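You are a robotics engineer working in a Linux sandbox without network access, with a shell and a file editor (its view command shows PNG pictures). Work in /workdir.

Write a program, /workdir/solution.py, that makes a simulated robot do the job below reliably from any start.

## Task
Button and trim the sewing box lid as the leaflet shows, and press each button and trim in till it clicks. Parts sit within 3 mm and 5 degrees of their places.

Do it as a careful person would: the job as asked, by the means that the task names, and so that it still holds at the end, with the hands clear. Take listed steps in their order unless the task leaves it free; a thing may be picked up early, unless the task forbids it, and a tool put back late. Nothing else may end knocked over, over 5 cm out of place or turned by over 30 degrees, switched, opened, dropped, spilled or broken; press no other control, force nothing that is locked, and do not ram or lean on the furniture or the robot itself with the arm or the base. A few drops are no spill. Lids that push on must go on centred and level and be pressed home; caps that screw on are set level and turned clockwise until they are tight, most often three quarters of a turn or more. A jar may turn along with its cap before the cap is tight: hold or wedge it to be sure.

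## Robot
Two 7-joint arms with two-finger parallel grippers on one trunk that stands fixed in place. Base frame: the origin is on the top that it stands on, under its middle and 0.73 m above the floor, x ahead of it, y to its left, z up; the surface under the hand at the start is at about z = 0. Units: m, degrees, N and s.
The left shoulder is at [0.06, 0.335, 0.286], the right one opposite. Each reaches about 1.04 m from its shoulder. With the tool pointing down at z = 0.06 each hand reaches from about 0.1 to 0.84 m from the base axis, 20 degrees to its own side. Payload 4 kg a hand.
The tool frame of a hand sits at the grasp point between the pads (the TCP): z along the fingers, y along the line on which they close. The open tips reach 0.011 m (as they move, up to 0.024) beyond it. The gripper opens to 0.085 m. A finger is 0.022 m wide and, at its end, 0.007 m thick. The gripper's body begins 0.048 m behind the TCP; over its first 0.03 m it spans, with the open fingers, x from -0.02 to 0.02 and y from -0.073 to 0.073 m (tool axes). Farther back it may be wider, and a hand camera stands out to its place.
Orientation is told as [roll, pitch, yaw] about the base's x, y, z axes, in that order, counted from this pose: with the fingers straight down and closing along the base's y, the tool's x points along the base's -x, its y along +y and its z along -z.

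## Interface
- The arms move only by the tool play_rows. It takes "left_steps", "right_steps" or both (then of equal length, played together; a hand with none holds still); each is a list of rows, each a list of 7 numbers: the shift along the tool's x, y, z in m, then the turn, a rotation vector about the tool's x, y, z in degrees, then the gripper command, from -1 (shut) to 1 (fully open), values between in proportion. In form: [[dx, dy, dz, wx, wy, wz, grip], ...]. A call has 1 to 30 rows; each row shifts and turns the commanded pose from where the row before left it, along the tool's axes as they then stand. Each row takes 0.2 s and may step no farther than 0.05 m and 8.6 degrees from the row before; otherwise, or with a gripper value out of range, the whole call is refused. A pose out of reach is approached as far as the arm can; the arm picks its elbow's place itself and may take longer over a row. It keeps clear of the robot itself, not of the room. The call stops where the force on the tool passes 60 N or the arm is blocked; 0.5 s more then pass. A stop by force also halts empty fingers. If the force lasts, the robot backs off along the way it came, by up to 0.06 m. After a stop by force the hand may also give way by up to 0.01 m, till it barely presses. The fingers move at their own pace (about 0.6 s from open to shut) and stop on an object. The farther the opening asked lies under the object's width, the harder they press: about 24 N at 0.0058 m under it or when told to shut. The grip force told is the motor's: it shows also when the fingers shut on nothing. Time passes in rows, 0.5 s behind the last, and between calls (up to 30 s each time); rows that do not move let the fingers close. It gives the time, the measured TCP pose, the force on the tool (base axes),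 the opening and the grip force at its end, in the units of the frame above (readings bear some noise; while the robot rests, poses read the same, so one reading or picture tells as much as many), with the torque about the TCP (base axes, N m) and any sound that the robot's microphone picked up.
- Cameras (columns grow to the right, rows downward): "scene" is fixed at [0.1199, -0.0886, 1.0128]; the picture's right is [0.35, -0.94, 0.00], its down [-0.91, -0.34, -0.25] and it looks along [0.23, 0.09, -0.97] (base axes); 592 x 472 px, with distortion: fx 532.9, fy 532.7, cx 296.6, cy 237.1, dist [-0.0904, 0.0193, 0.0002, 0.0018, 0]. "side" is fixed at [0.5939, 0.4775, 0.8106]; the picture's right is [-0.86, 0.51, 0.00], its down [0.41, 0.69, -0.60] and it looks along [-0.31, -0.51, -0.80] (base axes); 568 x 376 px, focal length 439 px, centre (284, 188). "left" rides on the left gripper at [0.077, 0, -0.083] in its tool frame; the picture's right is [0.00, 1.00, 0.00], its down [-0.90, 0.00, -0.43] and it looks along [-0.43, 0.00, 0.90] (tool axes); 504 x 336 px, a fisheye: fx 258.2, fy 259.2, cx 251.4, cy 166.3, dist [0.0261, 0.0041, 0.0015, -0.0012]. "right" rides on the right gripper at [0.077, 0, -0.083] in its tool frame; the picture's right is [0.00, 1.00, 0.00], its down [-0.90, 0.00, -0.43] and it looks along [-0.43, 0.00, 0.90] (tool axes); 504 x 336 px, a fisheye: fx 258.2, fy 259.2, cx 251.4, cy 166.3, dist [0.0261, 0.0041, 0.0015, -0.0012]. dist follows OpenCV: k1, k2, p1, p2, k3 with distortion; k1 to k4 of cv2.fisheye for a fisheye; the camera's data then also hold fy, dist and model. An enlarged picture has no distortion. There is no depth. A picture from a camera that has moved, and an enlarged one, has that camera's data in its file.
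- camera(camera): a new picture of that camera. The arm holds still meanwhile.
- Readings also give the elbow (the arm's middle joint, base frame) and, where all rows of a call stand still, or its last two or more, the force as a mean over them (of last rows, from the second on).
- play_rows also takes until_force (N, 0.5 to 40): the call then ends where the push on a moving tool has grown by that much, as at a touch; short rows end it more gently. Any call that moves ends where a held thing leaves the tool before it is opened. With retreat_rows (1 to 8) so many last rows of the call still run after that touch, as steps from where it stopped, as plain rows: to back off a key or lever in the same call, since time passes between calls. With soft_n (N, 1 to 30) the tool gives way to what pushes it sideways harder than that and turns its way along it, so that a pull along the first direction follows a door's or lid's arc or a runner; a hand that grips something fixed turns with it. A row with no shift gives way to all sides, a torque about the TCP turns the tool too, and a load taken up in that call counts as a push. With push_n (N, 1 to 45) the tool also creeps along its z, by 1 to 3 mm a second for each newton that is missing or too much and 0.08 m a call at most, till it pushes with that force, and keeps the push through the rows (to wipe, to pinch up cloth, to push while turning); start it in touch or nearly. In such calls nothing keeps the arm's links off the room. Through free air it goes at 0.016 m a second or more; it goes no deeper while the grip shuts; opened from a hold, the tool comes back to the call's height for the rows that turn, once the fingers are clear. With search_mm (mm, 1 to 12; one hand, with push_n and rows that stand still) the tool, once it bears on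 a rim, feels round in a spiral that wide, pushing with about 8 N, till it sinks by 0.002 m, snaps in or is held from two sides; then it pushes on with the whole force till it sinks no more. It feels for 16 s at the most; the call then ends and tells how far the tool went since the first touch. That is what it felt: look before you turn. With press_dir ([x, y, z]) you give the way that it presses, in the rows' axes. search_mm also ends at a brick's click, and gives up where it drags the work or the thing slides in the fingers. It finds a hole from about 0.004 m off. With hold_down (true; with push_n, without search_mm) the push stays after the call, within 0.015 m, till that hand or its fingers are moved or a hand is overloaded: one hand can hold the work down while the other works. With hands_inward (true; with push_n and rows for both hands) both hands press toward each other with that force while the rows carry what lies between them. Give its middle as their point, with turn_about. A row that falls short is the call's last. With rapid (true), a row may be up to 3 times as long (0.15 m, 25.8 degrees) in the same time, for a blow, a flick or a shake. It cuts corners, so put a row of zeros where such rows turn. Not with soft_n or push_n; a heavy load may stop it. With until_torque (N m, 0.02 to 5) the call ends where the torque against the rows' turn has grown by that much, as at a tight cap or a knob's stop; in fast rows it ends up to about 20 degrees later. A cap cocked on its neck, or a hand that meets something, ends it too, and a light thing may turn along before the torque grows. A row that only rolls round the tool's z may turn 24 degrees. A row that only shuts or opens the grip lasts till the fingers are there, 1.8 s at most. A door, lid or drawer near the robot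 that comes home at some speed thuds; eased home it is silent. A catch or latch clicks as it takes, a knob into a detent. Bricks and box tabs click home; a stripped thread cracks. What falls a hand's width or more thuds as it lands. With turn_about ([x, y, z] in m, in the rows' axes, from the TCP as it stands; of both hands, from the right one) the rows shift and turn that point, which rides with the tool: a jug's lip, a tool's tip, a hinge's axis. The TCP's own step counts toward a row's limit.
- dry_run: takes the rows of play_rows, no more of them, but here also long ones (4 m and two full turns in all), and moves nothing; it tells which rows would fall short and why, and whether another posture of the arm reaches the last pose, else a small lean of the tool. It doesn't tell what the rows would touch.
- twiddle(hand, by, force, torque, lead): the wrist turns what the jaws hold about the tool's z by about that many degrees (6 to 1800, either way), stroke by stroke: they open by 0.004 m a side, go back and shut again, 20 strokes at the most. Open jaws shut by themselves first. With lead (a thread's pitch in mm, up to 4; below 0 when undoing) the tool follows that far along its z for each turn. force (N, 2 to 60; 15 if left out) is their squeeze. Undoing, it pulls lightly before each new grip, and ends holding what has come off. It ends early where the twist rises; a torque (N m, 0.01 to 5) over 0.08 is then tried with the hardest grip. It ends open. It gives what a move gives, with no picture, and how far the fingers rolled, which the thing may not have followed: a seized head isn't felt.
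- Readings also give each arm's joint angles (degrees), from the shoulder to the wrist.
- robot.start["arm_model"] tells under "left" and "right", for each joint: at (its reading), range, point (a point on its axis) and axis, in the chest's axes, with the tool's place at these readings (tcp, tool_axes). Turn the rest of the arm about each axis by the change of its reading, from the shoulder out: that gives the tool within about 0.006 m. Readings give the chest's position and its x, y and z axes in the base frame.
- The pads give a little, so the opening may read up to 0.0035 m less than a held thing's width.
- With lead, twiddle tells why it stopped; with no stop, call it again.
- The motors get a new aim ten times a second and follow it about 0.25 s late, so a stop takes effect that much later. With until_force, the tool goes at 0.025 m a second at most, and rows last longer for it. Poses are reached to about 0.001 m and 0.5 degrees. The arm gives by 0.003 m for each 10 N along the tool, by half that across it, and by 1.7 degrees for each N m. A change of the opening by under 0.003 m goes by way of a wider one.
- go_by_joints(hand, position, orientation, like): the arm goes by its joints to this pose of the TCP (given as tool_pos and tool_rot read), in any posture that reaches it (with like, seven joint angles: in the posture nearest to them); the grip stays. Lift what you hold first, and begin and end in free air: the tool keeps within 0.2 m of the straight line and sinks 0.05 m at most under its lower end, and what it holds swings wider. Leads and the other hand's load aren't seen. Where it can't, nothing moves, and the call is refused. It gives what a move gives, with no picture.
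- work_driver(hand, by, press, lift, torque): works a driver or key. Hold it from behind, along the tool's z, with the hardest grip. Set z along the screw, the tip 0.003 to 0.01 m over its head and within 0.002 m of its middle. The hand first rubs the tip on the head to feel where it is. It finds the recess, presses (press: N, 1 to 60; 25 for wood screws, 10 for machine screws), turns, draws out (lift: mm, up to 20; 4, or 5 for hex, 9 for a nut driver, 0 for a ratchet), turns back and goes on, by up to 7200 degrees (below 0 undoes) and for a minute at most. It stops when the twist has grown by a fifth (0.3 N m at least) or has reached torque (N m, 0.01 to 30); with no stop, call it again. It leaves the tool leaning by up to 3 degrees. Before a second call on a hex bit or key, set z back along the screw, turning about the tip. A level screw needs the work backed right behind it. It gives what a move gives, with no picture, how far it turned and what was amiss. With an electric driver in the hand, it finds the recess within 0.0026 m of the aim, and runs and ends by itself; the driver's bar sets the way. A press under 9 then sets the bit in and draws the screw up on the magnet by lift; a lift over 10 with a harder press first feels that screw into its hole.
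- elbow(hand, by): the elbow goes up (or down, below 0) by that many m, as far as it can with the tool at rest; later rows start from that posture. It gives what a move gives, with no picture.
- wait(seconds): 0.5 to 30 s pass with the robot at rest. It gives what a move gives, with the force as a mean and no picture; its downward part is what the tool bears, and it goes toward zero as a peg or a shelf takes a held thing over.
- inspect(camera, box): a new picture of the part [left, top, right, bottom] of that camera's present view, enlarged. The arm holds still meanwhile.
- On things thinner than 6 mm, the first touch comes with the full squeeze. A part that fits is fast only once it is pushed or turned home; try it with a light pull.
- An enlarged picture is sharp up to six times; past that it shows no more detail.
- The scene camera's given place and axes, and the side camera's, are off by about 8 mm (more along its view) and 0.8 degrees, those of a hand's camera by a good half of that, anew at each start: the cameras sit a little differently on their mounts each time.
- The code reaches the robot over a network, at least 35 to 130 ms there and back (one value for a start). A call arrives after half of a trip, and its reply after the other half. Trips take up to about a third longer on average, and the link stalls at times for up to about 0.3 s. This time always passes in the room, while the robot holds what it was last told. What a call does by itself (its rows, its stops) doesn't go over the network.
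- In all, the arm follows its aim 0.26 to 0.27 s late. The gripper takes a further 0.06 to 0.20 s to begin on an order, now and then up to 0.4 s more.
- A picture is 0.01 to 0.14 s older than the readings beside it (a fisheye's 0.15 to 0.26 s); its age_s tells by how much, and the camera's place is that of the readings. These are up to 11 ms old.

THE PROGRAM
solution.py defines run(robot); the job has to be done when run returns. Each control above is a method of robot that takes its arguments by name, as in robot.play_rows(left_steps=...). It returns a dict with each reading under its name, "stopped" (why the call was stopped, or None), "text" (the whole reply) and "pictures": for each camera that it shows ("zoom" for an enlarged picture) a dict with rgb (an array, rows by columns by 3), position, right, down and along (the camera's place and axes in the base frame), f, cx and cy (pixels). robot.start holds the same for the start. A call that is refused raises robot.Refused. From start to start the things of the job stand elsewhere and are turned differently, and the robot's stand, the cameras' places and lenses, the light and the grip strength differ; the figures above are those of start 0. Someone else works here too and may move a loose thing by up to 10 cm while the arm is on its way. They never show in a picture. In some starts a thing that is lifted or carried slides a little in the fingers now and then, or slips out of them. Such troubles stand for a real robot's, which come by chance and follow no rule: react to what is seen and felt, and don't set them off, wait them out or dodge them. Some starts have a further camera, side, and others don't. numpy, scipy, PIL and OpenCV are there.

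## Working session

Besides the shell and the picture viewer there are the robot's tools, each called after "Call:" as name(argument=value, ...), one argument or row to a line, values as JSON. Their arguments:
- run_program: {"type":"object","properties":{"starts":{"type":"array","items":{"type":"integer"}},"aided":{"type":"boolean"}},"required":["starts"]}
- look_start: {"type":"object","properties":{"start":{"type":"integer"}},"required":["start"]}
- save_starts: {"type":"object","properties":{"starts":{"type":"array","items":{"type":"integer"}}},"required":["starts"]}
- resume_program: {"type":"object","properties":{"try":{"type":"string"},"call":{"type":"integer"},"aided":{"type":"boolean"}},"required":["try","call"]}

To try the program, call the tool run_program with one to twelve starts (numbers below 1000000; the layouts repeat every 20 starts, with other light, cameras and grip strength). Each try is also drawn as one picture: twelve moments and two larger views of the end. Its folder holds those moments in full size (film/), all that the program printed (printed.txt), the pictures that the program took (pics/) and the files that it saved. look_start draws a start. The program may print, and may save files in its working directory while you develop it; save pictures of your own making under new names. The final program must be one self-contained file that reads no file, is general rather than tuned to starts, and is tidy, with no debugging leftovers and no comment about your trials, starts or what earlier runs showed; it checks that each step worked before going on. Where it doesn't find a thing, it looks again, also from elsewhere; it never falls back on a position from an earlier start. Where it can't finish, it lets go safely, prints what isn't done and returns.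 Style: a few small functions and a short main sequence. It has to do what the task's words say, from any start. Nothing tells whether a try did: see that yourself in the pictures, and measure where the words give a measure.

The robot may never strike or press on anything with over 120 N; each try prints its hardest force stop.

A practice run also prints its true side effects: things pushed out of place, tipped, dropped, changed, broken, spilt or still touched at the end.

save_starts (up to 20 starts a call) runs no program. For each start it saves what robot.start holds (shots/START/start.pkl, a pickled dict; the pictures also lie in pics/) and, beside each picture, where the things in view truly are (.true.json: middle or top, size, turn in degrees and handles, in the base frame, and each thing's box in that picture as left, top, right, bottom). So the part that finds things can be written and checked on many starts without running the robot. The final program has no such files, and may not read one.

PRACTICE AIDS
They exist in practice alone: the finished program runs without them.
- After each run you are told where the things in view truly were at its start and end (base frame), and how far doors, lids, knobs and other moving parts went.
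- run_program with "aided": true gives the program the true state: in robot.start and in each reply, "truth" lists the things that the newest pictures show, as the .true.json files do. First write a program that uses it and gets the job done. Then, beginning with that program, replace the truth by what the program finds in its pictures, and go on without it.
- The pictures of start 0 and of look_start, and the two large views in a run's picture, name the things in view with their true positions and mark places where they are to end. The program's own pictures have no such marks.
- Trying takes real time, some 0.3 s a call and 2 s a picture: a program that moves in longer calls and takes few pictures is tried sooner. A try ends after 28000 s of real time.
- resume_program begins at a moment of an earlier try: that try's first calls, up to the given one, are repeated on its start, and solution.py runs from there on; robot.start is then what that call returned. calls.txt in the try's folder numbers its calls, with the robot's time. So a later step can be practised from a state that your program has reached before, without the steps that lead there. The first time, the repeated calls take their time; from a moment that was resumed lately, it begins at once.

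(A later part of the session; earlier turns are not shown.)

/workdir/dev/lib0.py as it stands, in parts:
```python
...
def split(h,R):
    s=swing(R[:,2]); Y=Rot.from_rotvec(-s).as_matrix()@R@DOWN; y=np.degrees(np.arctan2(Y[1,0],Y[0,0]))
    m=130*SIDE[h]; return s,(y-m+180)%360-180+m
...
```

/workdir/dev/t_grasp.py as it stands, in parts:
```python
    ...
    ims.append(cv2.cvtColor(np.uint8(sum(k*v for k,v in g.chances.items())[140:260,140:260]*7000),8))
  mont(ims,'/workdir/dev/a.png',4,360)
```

Call:
run_program(
  starts=[100,101,102,103,104,105,106,107,108,109],
)

```text
start 100: the program ran to its end; ended at 991 s after 559 calls; force stops 0; side effects: none; picture: runs/023_start100/film.png
truly, at the start (base frame, m): tufted sewing box lid middle [0.335, -0.07, 0.019], turned 87.0 degrees; cream covered button middle [0.176, 0.203, 0.014], turned -100.0 degrees; yellow covered button middle [0.18, -0.1, 0.014], turned -174.0 degrees; cream covered button middle [0.439, 0.271, 0.014], turned -32.0 degrees; cream covered button middle [0.202, 0.174, 0.014], turned 15.0 degrees; yellow covered button middle [0.593, 0.163, 0.014], turned -102.0 degrees; cream covered button middle [0.499, 0.159, 0.014], turned -20.0 degrees; yellow covered button middle [0.483, 0.046, 0.014], turned 143.0 degrees; yellow covered button middle [0.383, 0.161, 0.02], turned -90.0 degrees; long nailhead trim middle [0.483, -0.121, 0.01], turned -89.0 degrees; long nailhead trim middle [0.378, -0.334, 0.017], turned 4.0 degrees; short nailhead trim middle [0.375, -0.294, 0.017], turned -86.0 degrees; short nailhead trim middle [0.451, -0.382, 0.014], turned 95.0 degrees; button block middle [0.356, 0.135, 0.01], turned -90.0 degrees; tufted lid leaflet middle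 [0.625, -0.09, 0.133], turned -90.0 degrees; trim rest middle [0.376, -0.314, 0.008], turned -86.0 degrees
truly, at the end (base frame, m): tufted sewing box lid middle [0.335, -0.07, 0.019], turned 87.0 degrees; cream covered button middle [0.297, 0.002, 0.028], turned -101.0 degrees; yellow covered button middle [0.293, -0.068, 0.028], turned 179.0 degrees; cream covered button middle [0.381, -0.002, 0.028], turned -36.0 degrees; cream covered button middle [0.374, -0.142, 0.028], turned -18.0 degrees; yellow covered button middle [0.337, -0.035, 0.028], turned -104.0 degrees; cream covered button middle [0.29, -0.138, 0.028], turned -17.0 degrees; yellow covered button middle [0.334, -0.105, 0.028], turned 145.0 degrees; yellow covered button middle [0.377, -0.072, 0.028], turned -93.0 degrees; long nailhead trim middle [0.252, -0.066, 0.027], turned -93.0 degrees; long nailhead trim middle [0.418, -0.074, 0.027], turned 87.0 degrees; short nailhead trim middle [0.341, 0.048, 0.027], turned -93.0 degrees; short nailhead trim middle [0.33, -0.188, 0.027], turned 87.0 degrees; blue remnant middle [0.31, -0.51, 0.013], its own corners [[0.208, -0.428, 0.005], [0.234, -0.59, 0.001], [0.364, -0.6, 0.001], [0.371, -0.431, 0.001]], 38% lying open; side stretcher middle [0.331, 0.565, 0.012], turned -90.0 degrees; short footstool rail middle [0.406, 0.58, 0.01], turned -90.0 degrees
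All buttons and trims are pressed home.

start 101: the program ran to its end; ended at 978 s after 532 calls; force stops 0; side effects: none; picture: runs/023_start101/film.png
truly, at the start (base frame, m): tufted sewing box lid middle [0.356, -0.175, 0.019], turned -90.0 degrees; cream covered button middle [0.124, -0.096, 0.014], turned -58.0 degrees; yellow covered button middle [0.204, -0.174, 0.014], turned -21.0 degrees; cream covered button middle [0.223, 0.017, 0.014], turned 87.0 degrees; cream covered button middle [0.503, -0.202, 0.014], turned 11.0 degrees; yellow covered button middle [0.516, 0.052, 0.014], turned -71.0 degrees; cream covered button middle [0.142, -0.188, 0.014], turned -105.0 degrees; yellow covered button middle [0.5, 0.002, 0.014], turned -14.0 degrees; yellow covered button middle [0.436, 0.127, 0.014], turned 163.0 degrees; long nailhead trim middle [0.347, -0.345, 0.017], turned 4.0 degrees; long nailhead trim middle [0.352, -0.425, 0.017], turned 4.0 degrees; short nailhead trim middle [0.35, -0.385, 0.017], turned -86.0 degrees; short nailhead trim middle [0.406, -0.51, 0.01], turned 81.0 degrees; tufted lid leaflet middle [0.63, -0.195, 0.133], turned -90.0 degrees; red remnant middle [0.506, -0.609, 0.013], its own corners [[0.442, -0.546, 0.001], [0.416, -0.666, 0.003], [0.566, -0.694, 0.001], [0.599, -0.536, 0.008]], 39% lying open; blue remnant middle [0.31, -0.61, 0.013], its own corners [[0.208, -0.528, 0.005], [0.234, -0.691, 0.001], [0.364, -0.701, 0.001], [0.371, -0.531, 0.001]], 38% lying open
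truly, at the end (base frame, m): tufted sewing box lid middle [0.356, -0.175, 0.019], turned -90.0 degrees; cream covered button middle [0.398, -0.245, 0.028], turned -59.0 degrees; yellow covered button middle [0.314, -0.175, 0.028], turned -13.0 degrees; cream covered button middle [0.398, -0.105, 0.028], turned 86.0 degrees; cream covered button middle [0.314, -0.105, 0.028], turned 17.0 degrees; yellow covered button middle [0.398, -0.175, 0.028], turned -69.0 degrees; cream covered button middle [0.314, -0.245, 0.028], turned -105.0 degrees; yellow covered button middle [0.356, -0.14, 0.028], turned -14.0 degrees; yellow covered button middle [0.356, -0.21, 0.028], turned 167.0 degrees; long nailhead trim middle [0.439, -0.175, 0.027], turned 90.0 degrees; long nailhead trim middle [0.273, -0.175, 0.027], turned 90.0 degrees; short nailhead trim middle [0.356, -0.057, 0.027], turned -90.0 degrees; short nailhead trim middle [0.356, -0.293, 0.027], turned 90.0 degrees; blue remnant middle [0.31, -0.61, 0.013], its own corners [[0.208, -0.528, 0.005], [0.234, -0.691, 0.001], [0.364, -0.701, 0.001], [0.371, -0.531, 0.001]], 38% lying open; side stretcher middle [0.331, 0.465, 0.012], turned -90.0 degrees; short footstool rail middle [0.406, 0.48, 0.01], turned -90.0 degrees
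All buttons and trims are pressed home.

start 102: the program ran to its end; ended at 933 s after 517 calls; force stops 0; side effects: none; picture: runs/023_start102/film.png
truly, at the start (base frame, m): tufted sewing box lid middle [0.38, -0.157, 0.019], turned -88.0 degrees; cream covered button middle [0.136, -0.031, 0.014], turned 38.0 degrees; yellow covered button middle [0.435, 0.119, 0.014], turned 144.0 degrees; cream covered button middle [0.181, 0.041, 0.014], turned 151.0 degrees; cream covered button middle [0.16, -0.135, 0.014], turned 93.0 degrees; yellow covered button middle [0.374, 0.134, 0.014], turned -63.0 degrees; cream covered button middle [0.251, -0.185, 0.014], turned -69.0 degrees; yellow covered button middle [0.534, 0.046, 0.014], turned 154.0 degrees; yellow covered button middle [0.196, -0.203, 0.014], turned 134.0 degrees; long nailhead trim middle [0.326, -0.332, 0.017], turned 9.0 degrees; long nailhead trim middle [0.338, -0.411, 0.017], turned 9.0 degrees; short nailhead trim middle [0.332, -0.371, 0.017], turned -81.0 degrees; short nailhead trim middle [0.415, -0.449, 0.014], turned -87.0 degrees; red remnant middle [0.506, -0.609, 0.013], its own corners [[0.442, -0.546, 0.001], [0.416, -0.666, 0.003], [0.566, -0.694, 0.001], [0.598, -0.536, 0.009]], 39% lying open; tufted lid leaflet middle [0.633, -0.196, 0.133], turned -90.0 degrees; blue remnant middle [0.31, -0.61, 0.013], its own corners [[0.208, -0.528, 0.005], [0.234, -0.691, 0.001], [0.364, -0.701, 0.001], [0.371, -0.531, 0.001]], 38% lying open
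truly, at the end (base frame, m): tufted sewing box lid middle [0.38, -0.157, 0.019], turned -88.0 degrees; cream covered button middle [0.341, -0.229, 0.028], turned 38.0 degrees; yellow covered button middle [0.379, -0.122, 0.028], turned 143.0 degrees; cream covered button middle [0.336, -0.089, 0.028], turned 154.0 degrees; cream covered button middle [0.425, -0.226, 0.028], turned 97.0 degrees; yellow covered button middle [0.422, -0.156, 0.028], turned -62.0 degrees; cream covered button middle [0.42, -0.086, 0.028], turned -63.0 degrees; yellow covered button middle [0.382, -0.192, 0.028], turned 151.0 degrees; yellow covered button middle [0.338, -0.159, 0.028], turned 137.0 degrees; long nailhead trim middle [0.463, -0.154, 0.027], turned 92.0 degrees; long nailhead trim middle [0.297, -0.161, 0.027], turned 92.0 degrees; short nailhead trim middle [0.376, -0.039, 0.027], turned -88.0 degrees; short nailhead trim middle [0.385, -0.275, 0.027], turned -88.0 degrees; brass toe cup middle [0.331, 0.579, 0.009], turned -90.0 degrees; blue remnant middle [0.31, -0.61, 0.013], its own corners [[0.208, -0.528, 0.005], [0.234, -0.691, 0.001], [0.364, -0.701, 0.001], [0.371, -0.531, 0.001]], 38% lying open; brass toe cup middle [0.331, 0.636, 0.009], turned -90.0 degrees
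All buttons and trims are pressed home.

start 103: the program ran to its end; ended at 1201 s after 634 calls; force stops 0; side effects: none; picture: runs/023_start103/film.png
truly, at the start (base frame, m): tufted sewing box lid middle [0.348, -0.174, 0.019], turned -86.0 degrees; cream covered button middle [0.123, -0.169, 0.014], turned -119.0 degrees; yellow covered button middle [0.204, -0.122, 0.014], turned 47.0 degrees; cream covered button middle [0.303, 0.105, 0.014], turned 154.0 degrees; cream covered button middle [0.551, 0.043, 0.014], turned 78.0 degrees; yellow covered button middle [0.453, 0.097, 0.014], turned -106.0 degrees; cream covered button middle [0.178, -0.019, 0.014], turned 88.0 degrees; yellow covered button middle [0.481, -0.066, 0.014], turned 63.0 degrees; yellow covered button middle [0.502, 0.045, 0.014], turned 16.0 degrees; long nailhead trim middle [0.366, -0.345, 0.017], turned 0.0 degrees; long nailhead trim middle [0.366, -0.425, 0.017], turned 0.0 degrees; short nailhead trim middle [0.366, -0.385, 0.017], turned -90.0 degrees; short nailhead trim middle [0.436, -0.471, 0.014], turned 91.0 degrees; tufted lid leaflet middle [0.614, -0.218, 0.133], turned -90.0 degrees; trim rest middle [0.366, -0.405, 0.008], turned -90.0 degrees; blue remnant middle [0.31, -0.61, 0.013], its own corners [[0.208, -0.528, 0.005], [0.234, -0.691, 0.001], [0.364, -0.701, 0.001], [0.371, -0.531, 0.001]], 38% lying open
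truly, at the end (base frame, m): tufted sewing box lid middle [0.348, -0.174, 0.019], turned -86.0 degrees; cream covered button middle [0.395, -0.241, 0.028], turned -116.0 degrees; yellow covered button middle [0.35, -0.209, 0.028], turned 52.0 degrees; cream covered button middle [0.302, -0.107, 0.028], turned 160.0 degrees; cream covered button middle [0.385, -0.102, 0.028], turned -12.0 degrees; yellow covered button middle [0.306, -0.177, 0.028], turned -103.0 degrees; cream covered button middle [0.311, -0.247, 0.028], turned 94.0 degrees; yellow covered button middle [0.346, -0.139, 0.028], turned 68.0 degrees; yellow covered button middle [0.39, -0.172, 0.028], turned -12.0 degrees; long nailhead trim middle [0.265, -0.18, 0.027], turned -86.0 degrees; long nailhead trim middle [0.431, -0.169, 0.027], turned 94.0 degrees; short nailhead trim middle [0.34, -0.057, 0.027], turned -86.0 degrees; short nailhead trim middle [0.356, -0.292, 0.027], turned -86.0 degrees; brass toe cup middle [0.331, 0.579, 0.009], turned -90.0 degrees; blue remnant middle [0.31, -0.61, 0.013], its own corners [[0.208, -0.528, 0.005], [0.234, -0.691, 0.001], [0.364, -0.701, 0.001], [0.371, -0.531, 0.001]], 38% lying open; brass toe cup middle [0.331, 0.636, 0.009], turned -90.0 degrees
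Looking again: the cream button has not clicked home.
All buttons and trims are pressed home.

start 104: the program ran to its end; ended at 946 s after 510 calls; force stops 0; side effects: none; picture: runs/023_start104/film.png
truly, at the start (base frame, m): tufted sewing box lid middle [0.353, -0.13, 0.019], turned -92.0 degrees; cream covered button middle [0.098, 0.001, 0.014], turned 163.0 degrees; yellow covered button middle [0.518, 0.153, 0.014], turned -106.0 degrees; cream covered button middle [0.162, 0.135, 0.014], turned -42.0 degrees; cream covered button middle [0.118, -0.079, 0.014], turned -108.0 degrees; yellow covered button middle [0.361, 0.163, 0.014], turned 174.0 degrees; cream covered button middle [0.491, -0.038, 0.014], turned 17.0 degrees; yellow covered button middle [0.445, 0.173, 0.014], turned -117.0 degrees; yellow covered button middle [0.221, 0.022, 0.014], turned -27.0 degrees; long nailhead trim middle [0.388, -0.299, 0.017], turned -2.0 degrees; long nailhead trim middle [0.386, -0.379, 0.017], turned -2.0 degrees; short nailhead trim middle [0.387, -0.339, 0.017], turned -92.0 degrees; short nailhead trim middle [0.385, -0.419, 0.017], turned -92.0 degrees; button block middle [0.356, 0.085, 0.01], turned -90.0 degrees; tufted lid leaflet middle [0.625, -0.14, 0.133], turned -90.0 degrees; trim rest middle [0.387, -0.359, 0.008], turned -92.0 degrees
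truly, at the end (base frame, m): tufted sewing box lid middle [0.353, -0.13, 0.019], turned -92.0 degrees; cream covered button middle [0.314, -0.059, 0.028], turned 165.0 degrees; yellow covered button middle [0.395, -0.132, 0.028], turned -107.0 degrees; cream covered button middle [0.398, -0.062, 0.028], turned -43.0 degrees; cream covered button middle [0.309, -0.199, 0.028], turned -106.0 degrees; yellow covered button middle [0.312, -0.129, 0.028], turned 169.0 degrees; cream covered button middle [0.393, -0.202, 0.028], turned 14.0 degrees; yellow covered button middle [0.352, -0.165, 0.028], turned -122.0 degrees; yellow covered button middle [0.355, -0.095, 0.028], turned -27.0 degrees; long nailhead trim middle [0.436, -0.133, 0.027], turned 88.0 degrees; long nailhead trim middle [0.271, -0.128, 0.027], turned 88.0 degrees; short nailhead trim middle [0.35, -0.248, 0.027], turned -92.0 degrees; short nailhead trim middle [0.357, -0.012, 0.027], turned -92.0 degrees; blue remnant middle [0.31, -0.56, 0.013], its own corners [[0.208, -0.478, 0.005], [0.234, -0.64, 0.001], [0.364, -0.65, 0.001], [0.371, -0.481, 0.001]], 38% lying open; side stretcher middle [0.331, 0.515, 0.012], turned -90.0 degrees; brass toe cup middle [0.331, 0.629, 0.009], turned -90.0 degrees
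All buttons and trims are pressed home.

start 105: the program ran to its end; ended at 1017 s after 556 calls; force stops 0; side effects: none; picture: runs/023_start105/film.png
truly, at the start (base frame, m): tufted sewing box lid middle [0.356, -0.175, 0.019], turned -90.0 degrees; cream covered button middle [0.478, -0.015, 0.014], turned 103.0 degrees; yellow covered button middle [0.433, -0.022, 0.011], turned 174.0 degrees; cream covered button middle [0.194, -0.051, 0.014], turned 65.0 degrees; cream covered button middle [0.385, -0.008, 0.019], turned 141.0 degrees; yellow covered button middle [0.205, -0.16, 0.014], turned 0.0 degrees; cream covered button middle [0.506, 0.052, 0.014], turned -30.0 degrees; yellow covered button middle [0.109, -0.05, 0.014], turned 45.0 degrees; yellow covered button middle [0.182, -0.202, 0.014], turned 119.0 degrees; long nailhead trim middle [0.361, -0.345, 0.017], turned 0.0 degrees; long nailhead trim middle [0.36, -0.425, 0.017], turned 0.0 degrees; short nailhead trim middle [0.36, -0.385, 0.017], turned -90.0 degrees; short nailhead trim middle [0.36, -0.465, 0.017], turned -90.0 degrees; red remnant middle [0.506, -0.609, 0.013], its own corners [[0.442, -0.546, 0.001], [0.417, -0.666, 0.003], [0.566, -0.694, 0.001], [0.598, -0.535, 0.009]], 39% lying open; blue remnant middle [0.31, -0.61, 0.013], its own corners [[0.208, -0.528, 0.005], [0.234, -0.69, 0.001], [0.364, -0.7, 0.001], [0.371, -0.531, 0.001]], 38% lying open; button block middle [0.342, 0.042, 0.01], turned -95.0 degrees
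truly, at the end (base frame, m): tufted sewing box lid middle [0.356, -0.175, 0.019], turned -90.0 degrees; cream covered button middle [0.314, -0.105, 0.028], turned 106.0 degrees; yellow covered button middle [0.398, -0.175, 0.028], turned 165.0 degrees; cream covered button middle [0.314, -0.245, 0.028], turned 60.0 degrees; cream covered button middle [0.398, -0.105, 0.028], turned 140.0 degrees; yellow covered button middle [0.356, -0.14, 0.028], turned 0.0 degrees; cream covered button middle [0.398, -0.245, 0.028], turned -30.0 degrees; yellow covered button middle [0.314, -0.175, 0.028], turned 45.0 degrees; yellow covered button middle [0.356, -0.21, 0.028], turned 119.0 degrees; long nailhead trim middle [0.439, -0.175, 0.027], turned 90.0 degrees; long nailhead trim middle [0.273, -0.175, 0.027], turned 90.0 degrees; short nailhead trim middle [0.356, -0.057, 0.027], turned -90.0 degrees; short nailhead trim middle [0.357, -0.293, 0.027], turned 90.0 degrees; brass toe cup middle [0.331, 0.579, 0.009], turned -90.0 degrees; blue remnant middle [0.31, -0.61, 0.013], its own corners [[0.208, -0.528, 0.005], [0.234, -0.69, 0.001], [0.364, -0.7, 0.001], [0.371, -0.531, 0.001]], 38% lying open; brass toe cup middle [0.331, 0.636, 0.009], turned -90.0 degrees
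All buttons and trims are pressed home.

start 106: the program ran to its end; ended at 1070 s after 578 calls; force stops 0; side effects: none; picture: runs/023_start106/film.png
truly, at the start (base frame, m): tufted sewing box lid middle [0.362, -0.181, 0.019], turned -88.0 degrees; cream covered button middle [0.365, 0.177, 0.014], turned 11.0 degrees; yellow covered button middle [0.199, 0.058, 0.014], turned 27.0 degrees; cream covered button middle [0.431, -0.022, 0.014], turned 24.0 degrees; cream covered button middle [0.173, -0.129, 0.014], turned 0.0 degrees; yellow covered button middle [0.546, 0.07, 0.014], turned 90.0 degrees; cream covered button middle [0.193, -0.186, 0.014], turned -118.0 degrees; yellow covered button middle [0.169, -0.083, 0.014], turned -1.0 degrees; yellow covered button middle [0.501, 0.097, 0.014], turned -82.0 degrees; long nailhead trim middle [0.355, -0.348, 0.017], turned 3.0 degrees; long nailhead trim middle [0.359, -0.428, 0.017], turned 3.0 degrees; short nailhead trim middle [0.357, -0.388, 0.017], turned -87.0 degrees; short nailhead trim middle [0.36, -0.468, 0.017], turned -87.0 degrees; red remnant middle [0.506, -0.609, 0.013], its own corners [[0.442, -0.546, 0.001], [0.417, -0.666, 0.003], [0.566, -0.694, 0.001], [0.598, -0.535, 0.009]], 39% lying open; blue remnant middle [0.31, -0.61, 0.013], its own corners [[0.208, -0.528, 0.005], [0.234, -0.69, 0.001], [0.364, -0.7, 0.001], [0.371, -0.531, 0.001]], 38% lying open; trim rest middle [0.358, -0.408, 0.008], turned -87.0 degrees
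truly, at the end (base frame, m): tufted sewing box lid middle [0.362, -0.181, 0.019], turned -88.0 degrees; cream covered button middle [0.406, -0.25, 0.028], turned 11.0 degrees; yellow covered button middle [0.361, -0.146, 0.028], turned 27.0 degrees; cream covered button middle [0.402, -0.11, 0.028], turned 21.0 degrees; cream covered button middle [0.318, -0.112, 0.028], turned 106.0 degrees; yellow covered button middle [0.404, -0.18, 0.028], turned 93.0 degrees; cream covered button middle [0.322, -0.252, 0.028], turned -117.0 degrees; yellow covered button middle [0.32, -0.182, 0.028], turned 2.0 degrees; yellow covered button middle [0.363, -0.216, 0.028], turned -76.0 degrees; long nailhead trim middle [0.445, -0.178, 0.027], turned 92.0 degrees; long nailhead trim middle [0.279, -0.184, 0.027], turned 92.0 degrees; short nailhead trim middle [0.366, -0.299, 0.027], turned -88.0 degrees; short nailhead trim middle [0.358, -0.063, 0.027], turned -88.0 degrees; brass toe cup middle [0.331, 0.579, 0.009], turned -90.0 degrees; blue remnant middle [0.31, -0.61, 0.013], its own corners [[0.208, -0.528, 0.005], [0.234, -0.69, 0.001], [0.364, -0.7, 0.001], [0.371, -0.531, 0.001]], 38% lying open; brass toe cup middle [0.331, 0.636, 0.009], turned -90.0 degrees
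Looking again: the cream button slipped out of the fingers.
All buttons and trims are pressed home.

start 107: the program ran to its end; ended at 1070 s after 581 calls; force stops 0; side effects: none; picture: runs/023_start107/film.png
truly, at the start (base frame, m): tufted sewing box lid middle [0.356, -0.075, 0.019], turned -90.0 degrees; cream covered button middle [0.21, 0.087, 0.014], turned 72.0 degrees; yellow covered button middle [0.373, 0.192, 0.014], turned -51.0 degrees; cream covered button middle [0.162, -0.017, 0.014], turned -112.0 degrees; cream covered button middle [0.484, 0.085, 0.014], turned -176.0 degrees; yellow covered button middle [0.492, -0.161, 0.014], turned -106.0 degrees; cream covered button middle [0.076, 0.049, 0.014], turned 27.0 degrees; yellow covered button middle [0.506, 0.216, 0.014], turned -89.0 degrees; yellow covered button middle [0.273, 0.2, 0.014], turned -32.0 degrees; long nailhead trim middle [0.382, -0.25, 0.017], turned 1.0 degrees; long nailhead trim middle [0.384, -0.33, 0.017], turned 1.0 degrees; short nailhead trim middle [0.383, -0.29, 0.017], turned -89.0 degrees; short nailhead trim middle [0.385, -0.369, 0.017], turned -89.0 degrees; button block middle [0.356, 0.135, 0.01], turned -90.0 degrees; red remnant middle [0.506, -0.509, 0.013], its own corners [[0.442, -0.446, 0.001], [0.416, -0.566, 0.003], [0.566, -0.594, 0.001], [0.598, -0.436, 0.009]], 39% lying open; blue remnant middle [0.31, -0.51, 0.013], its own corners [[0.208, -0.428, 0.005], [0.234, -0.591, 0.001], [0.364, -0.601, 0.001], [0.371, -0.431, 0.001]], 38% lying open
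truly, at the end (base frame, m): tufted sewing box lid middle [0.356, -0.075, 0.019], turned -90.0 degrees; cream covered button middle [0.314, -0.005, 0.028], turned 76.0 degrees; yellow covered button middle [0.398, -0.075, 0.028], turned 135.0 degrees; cream covered button middle [0.398, -0.145, 0.028], turned -115.0 degrees; cream covered button middle [0.314, -0.145, 0.028], turned 179.0 degrees; yellow covered button middle [0.356, -0.04, 0.028], turned -104.0 degrees; cream covered button middle [0.398, -0.005, 0.028], turned 27.0 degrees; yellow covered button middle [0.356, -0.11, 0.028], turned -88.0 degrees; yellow covered button middle [0.314, -0.075, 0.028], turned -29.0 degrees; long nailhead trim middle [0.273, -0.075, 0.027], turned 90.0 degrees; long nailhead trim middle [0.439, -0.075, 0.027], turned 90.0 degrees; short nailhead trim middle [0.356, -0.193, 0.027], turned -90.0 degrees; short nailhead trim middle [0.356, 0.043, 0.027], turned -90.0 degrees; blue remnant middle [0.31, -0.51, 0.013], its own corners [[0.208, -0.428, 0.005], [0.234, -0.591, 0.001], [0.364, -0.601, 0.001], [0.371, -0.431, 0.001]], 38% lying open; side stretcher middle [0.331, 0.565, 0.012], turned -90.0 degrees; short footstool rail middle [0.406, 0.58, 0.01], turned -90.0 degrees
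All buttons and trims are pressed home.

start 108: the program ran to its end; ended at 1219 s after 642 calls; force stops 0; side effects: none; picture: runs/023_start108/film.png
truly, at the start (base frame, m): tufted sewing box lid middle [0.356, -0.125, 0.019], turned -90.0 degrees; cream covered button middle [0.229, 0.067, 0.014], turned 139.0 degrees; yellow covered button middle [0.485, 0.184, 0.014], turned 75.0 degrees; cream covered button middle [0.222, -0.083, 0.014], turned -128.0 degrees; cream covered button middle [0.312, 0.029, 0.014], turned -174.0 degrees; yellow covered button middle [0.153, 0.04, 0.014], turned -40.0 degrees; cream covered button middle [0.346, 0.183, 0.014], turned -73.0 degrees; yellow covered button middle [0.49, -0.008, 0.014], turned 126.0 degrees; yellow covered button middle [0.435, 0.2, 0.014], turned 166.0 degrees; long nailhead trim middle [0.49, -0.17, 0.01], turned 97.0 degrees; long nailhead trim middle [0.358, -0.378, 0.017], turned -1.0 degrees; short nailhead trim middle [0.359, -0.338, 0.017], turned -91.0 degrees; short nailhead trim middle [0.358, -0.418, 0.017], turned -91.0 degrees; tufted lid leaflet middle [0.625, -0.14, 0.133], turned -90.0 degrees; trim rest middle [0.359, -0.358, 0.008], turned -91.0 degrees; button block middle [0.367, 0.096, 0.01], turned -88.0 degrees
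truly, at the end (base frame, m): tufted sewing box lid middle [0.356, -0.125, 0.019], turned -90.0 degrees; cream covered button middle [0.398, -0.055, 0.028], turned 141.0 degrees; yellow covered button middle [0.314, -0.125, 0.028], turned 75.0 degrees; cream covered button middle [0.398, -0.195, 0.028], turned -134.0 degrees; cream covered button middle [0.314, -0.195, 0.028], turned -179.0 degrees; yellow covered button middle [0.356, -0.09, 0.028], turned -46.0 degrees; cream covered button middle [0.314, -0.055, 0.028], turned 74.0 degrees; yellow covered button middle [0.398, -0.125, 0.028], turned 128.0 degrees; yellow covered button middle [0.356, -0.16, 0.028], turned 17.0 degrees; long nailhead trim middle [0.273, -0.125, 0.027], turned 90.0 degrees; long nailhead trim middle [0.439, -0.125, 0.027], turned 90.0 degrees; short nailhead trim middle [0.356, -0.243, 0.027], turned -90.0 degrees; short nailhead trim middle [0.356, -0.007, 0.027], turned -90.0 degrees; blue remnant middle [0.31, -0.56, 0.013], its own corners [[0.208, -0.478, 0.005], [0.234, -0.64, 0.001], [0.364, -0.65, 0.001], [0.371, -0.481, 0.001]], 38% lying open; side stretcher middle [0.331, 0.515, 0.012], turned -90.0 degrees; short footstool rail middle [0.406, 0.53, 0.01], turned -90.0 degrees
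Looking again: the fingers did not get the yellow button.
Looking again: the cream button slipped out of the fingers.
All buttons and trims are pressed home.

start 109: the program ran to its end; ended at 1059 s after 552 calls; force stops 0; side effects: none; picture: runs/023_start109/film.png
truly, at the start (base frame, m): tufted sewing box lid middle [0.356, -0.175, 0.019], turned -90.0 degrees; cream covered button middle [0.485, -0.167, 0.014], turned 113.0 degrees; yellow covered button middle [0.552, 0.078, 0.014], turned 46.0 degrees; cream covered button middle [0.386, -0.031, 0.011], turned -1.0 degrees; cream covered button middle [0.177, 0.006, 0.014], turned -126.0 degrees; yellow covered button middle [0.229, -0.085, 0.014], turned -59.0 degrees; cream covered button middle [0.484, -0.214, 0.014], turned 179.0 degrees; yellow covered button middle [0.436, 0.143, 0.014], turned 89.0 degrees; yellow covered button middle [0.501, -0.041, 0.014], turned 110.0 degrees; long nailhead trim middle [0.356, -0.346, 0.017], turned -2.0 degrees; long nailhead trim middle [0.353, -0.426, 0.017], turned -2.0 degrees; short nailhead trim middle [0.355, -0.386, 0.017], turned -92.0 degrees; short nailhead trim middle [0.286, -0.477, 0.014], turned 96.0 degrees; button block middle [0.344, 0.071, 0.01], turned -89.0 degrees; blue remnant middle [0.31, -0.61, 0.013], its own corners [[0.208, -0.528, 0.005], [0.234, -0.691, 0.001], [0.364, -0.701, 0.001], [0.371, -0.531, 0.001]], 38% lying open; trim rest middle [0.354, -0.406, 0.008], turned -92.0 degrees
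truly, at the end (base frame, m): tufted sewing box lid middle [0.356, -0.175, 0.019], turned -90.0 degrees; cream covered button middle [0.398, -0.105, 0.028], turned 117.0 degrees; yellow covered button middle [0.314, -0.175, 0.028], turned 45.0 degrees; cream covered button middle [0.398, -0.245, 0.028], turned -165.0 degrees; cream covered button middle [0.314, -0.245, 0.028], turned 148.0 degrees; yellow covered button middle [0.356, -0.21, 0.028], turned -58.0 degrees; cream covered button middle [0.314, -0.105, 0.028], turned 179.0 degrees; yellow covered button middle [0.398, -0.175, 0.028], turned 90.0 degrees; yellow covered button middle [0.356, -0.14, 0.028], turned 105.0 degrees; long nailhead trim middle [0.439, -0.175, 0.027], turned 90.0 degrees; long nailhead trim middle [0.273, -0.175, 0.027], turned 90.0 degrees; short nailhead trim middle [0.356, -0.057, 0.027], turned -90.0 degrees; short nailhead trim middle [0.356, -0.293, 0.027], turned 90.0 degrees; brass toe cup middle [0.331, 0.579, 0.009], turned -90.0 degrees; blue remnant middle [0.31, -0.61, 0.013], its own corners [[0.208, -0.528, 0.005], [0.234, -0.691, 0.001], [0.364, -0.701, 0.001], [0.371, -0.531, 0.001]], 38% lying open; brass toe cup middle [0.331, 0.636, 0.009], turned -90.0 degrees
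All buttons and trims are pressed home.
```

```bash
cd /workdir; cp solution.py dev/final_023.py; ls runs/023_start103 | head; ls runs/023_start103/film | head -20 | tr '\n' ' '; ls runs/023_start103/pics | tail -3
```

```text
calls.txt
film
film.png
pics
printed.txt
solution.py
00_0s.png 01_35s.png 02_84s.png 03_134s.png 04_200s.png 05_285s.png 06_393s.png 07_541s.png 08_752s.png 09_882s.png 10_1031s.png 11_1201s.png 665_zoom.png
671_zoom.json
671_zoom.png
```

View /workdir/runs/023_start103/film.png

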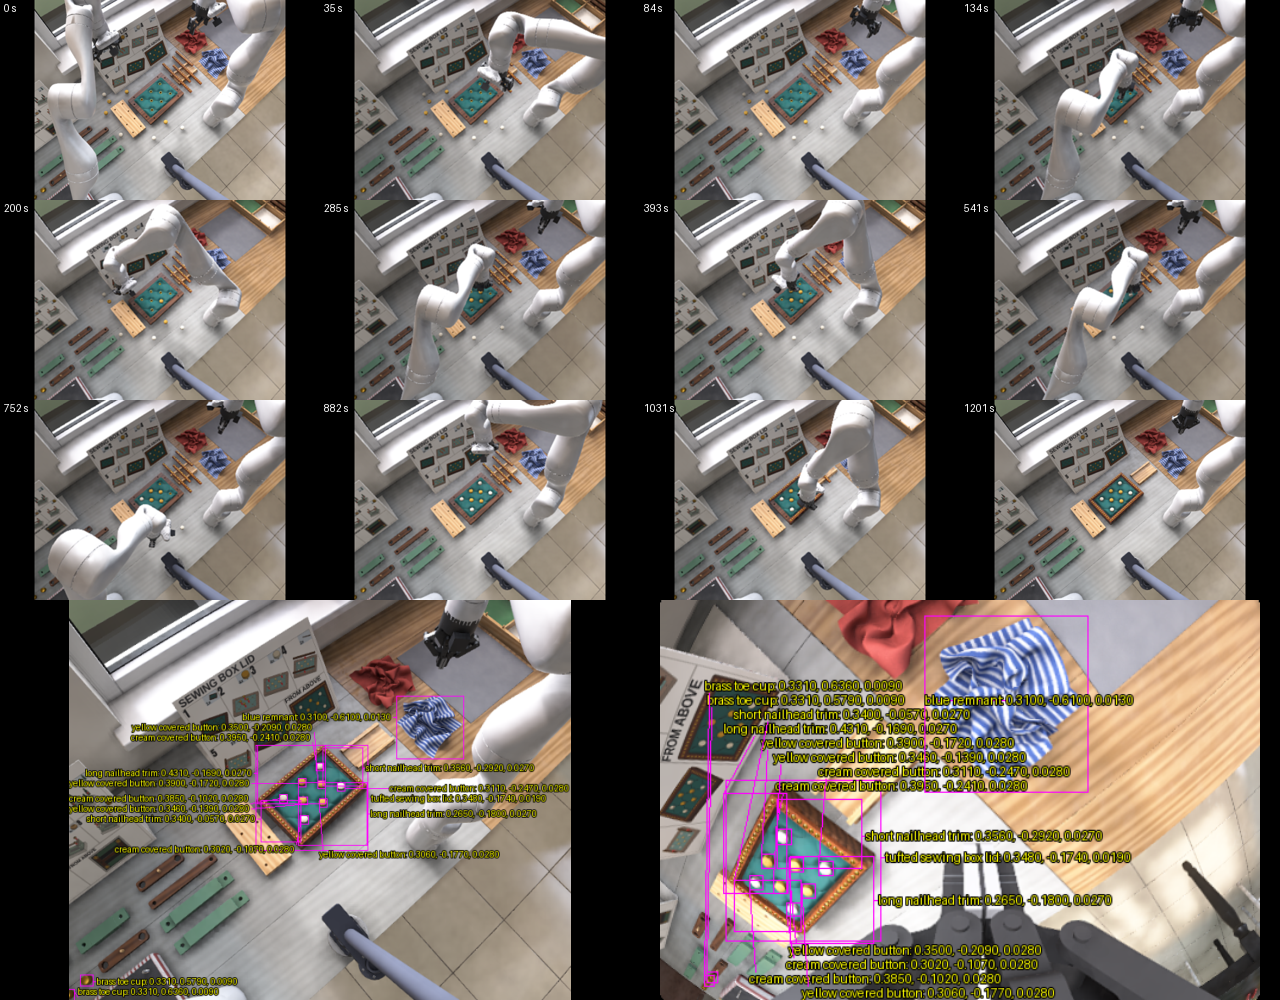

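```bash
cd /workdir && cat > dev/pm.py <<'E'
# python3 dev/pm.py RUN lo hi [cols h]: montage of pics/ of an unrecorded run
import sys,glob,cv2,numpy as np
run,lo,hi=sys.argv[1],int(sys.argv[2]),int(sys.argv[3]); cols=int(sys.argv[4]) if len(sys.argv)>4 else 10; h=int(sys.argv[5]) if len(sys.argv)>5 else 110
F=[f for f in sorted(glob.glob(f'/workdir/runs/{run}/pics/*_zoom.png'),key=lambda f:int(f.split('/')[-1].split('_')[0])) if lo<=int(f.split('/')[-1].split('_')[0])<=hi]
I=[cv2.putText(cv2.resize(cv2.imread(f),(h,h),interpolation=cv2.INTER_AREA),f.split('/')[-1].split('_')[0],(2,12),0,.45,(0,0,255)) for f in F]
I+=[I[0]*0]*(-len(I)%cols); cv2.imwrite('/workdir/dev/a.png',np.vstack([np.hstack(I[i:i+cols]) for i in range(0,len(I),cols)]))
E
python3 dev/pm.py 023_start103 245 460
```

```text
(no output)
```

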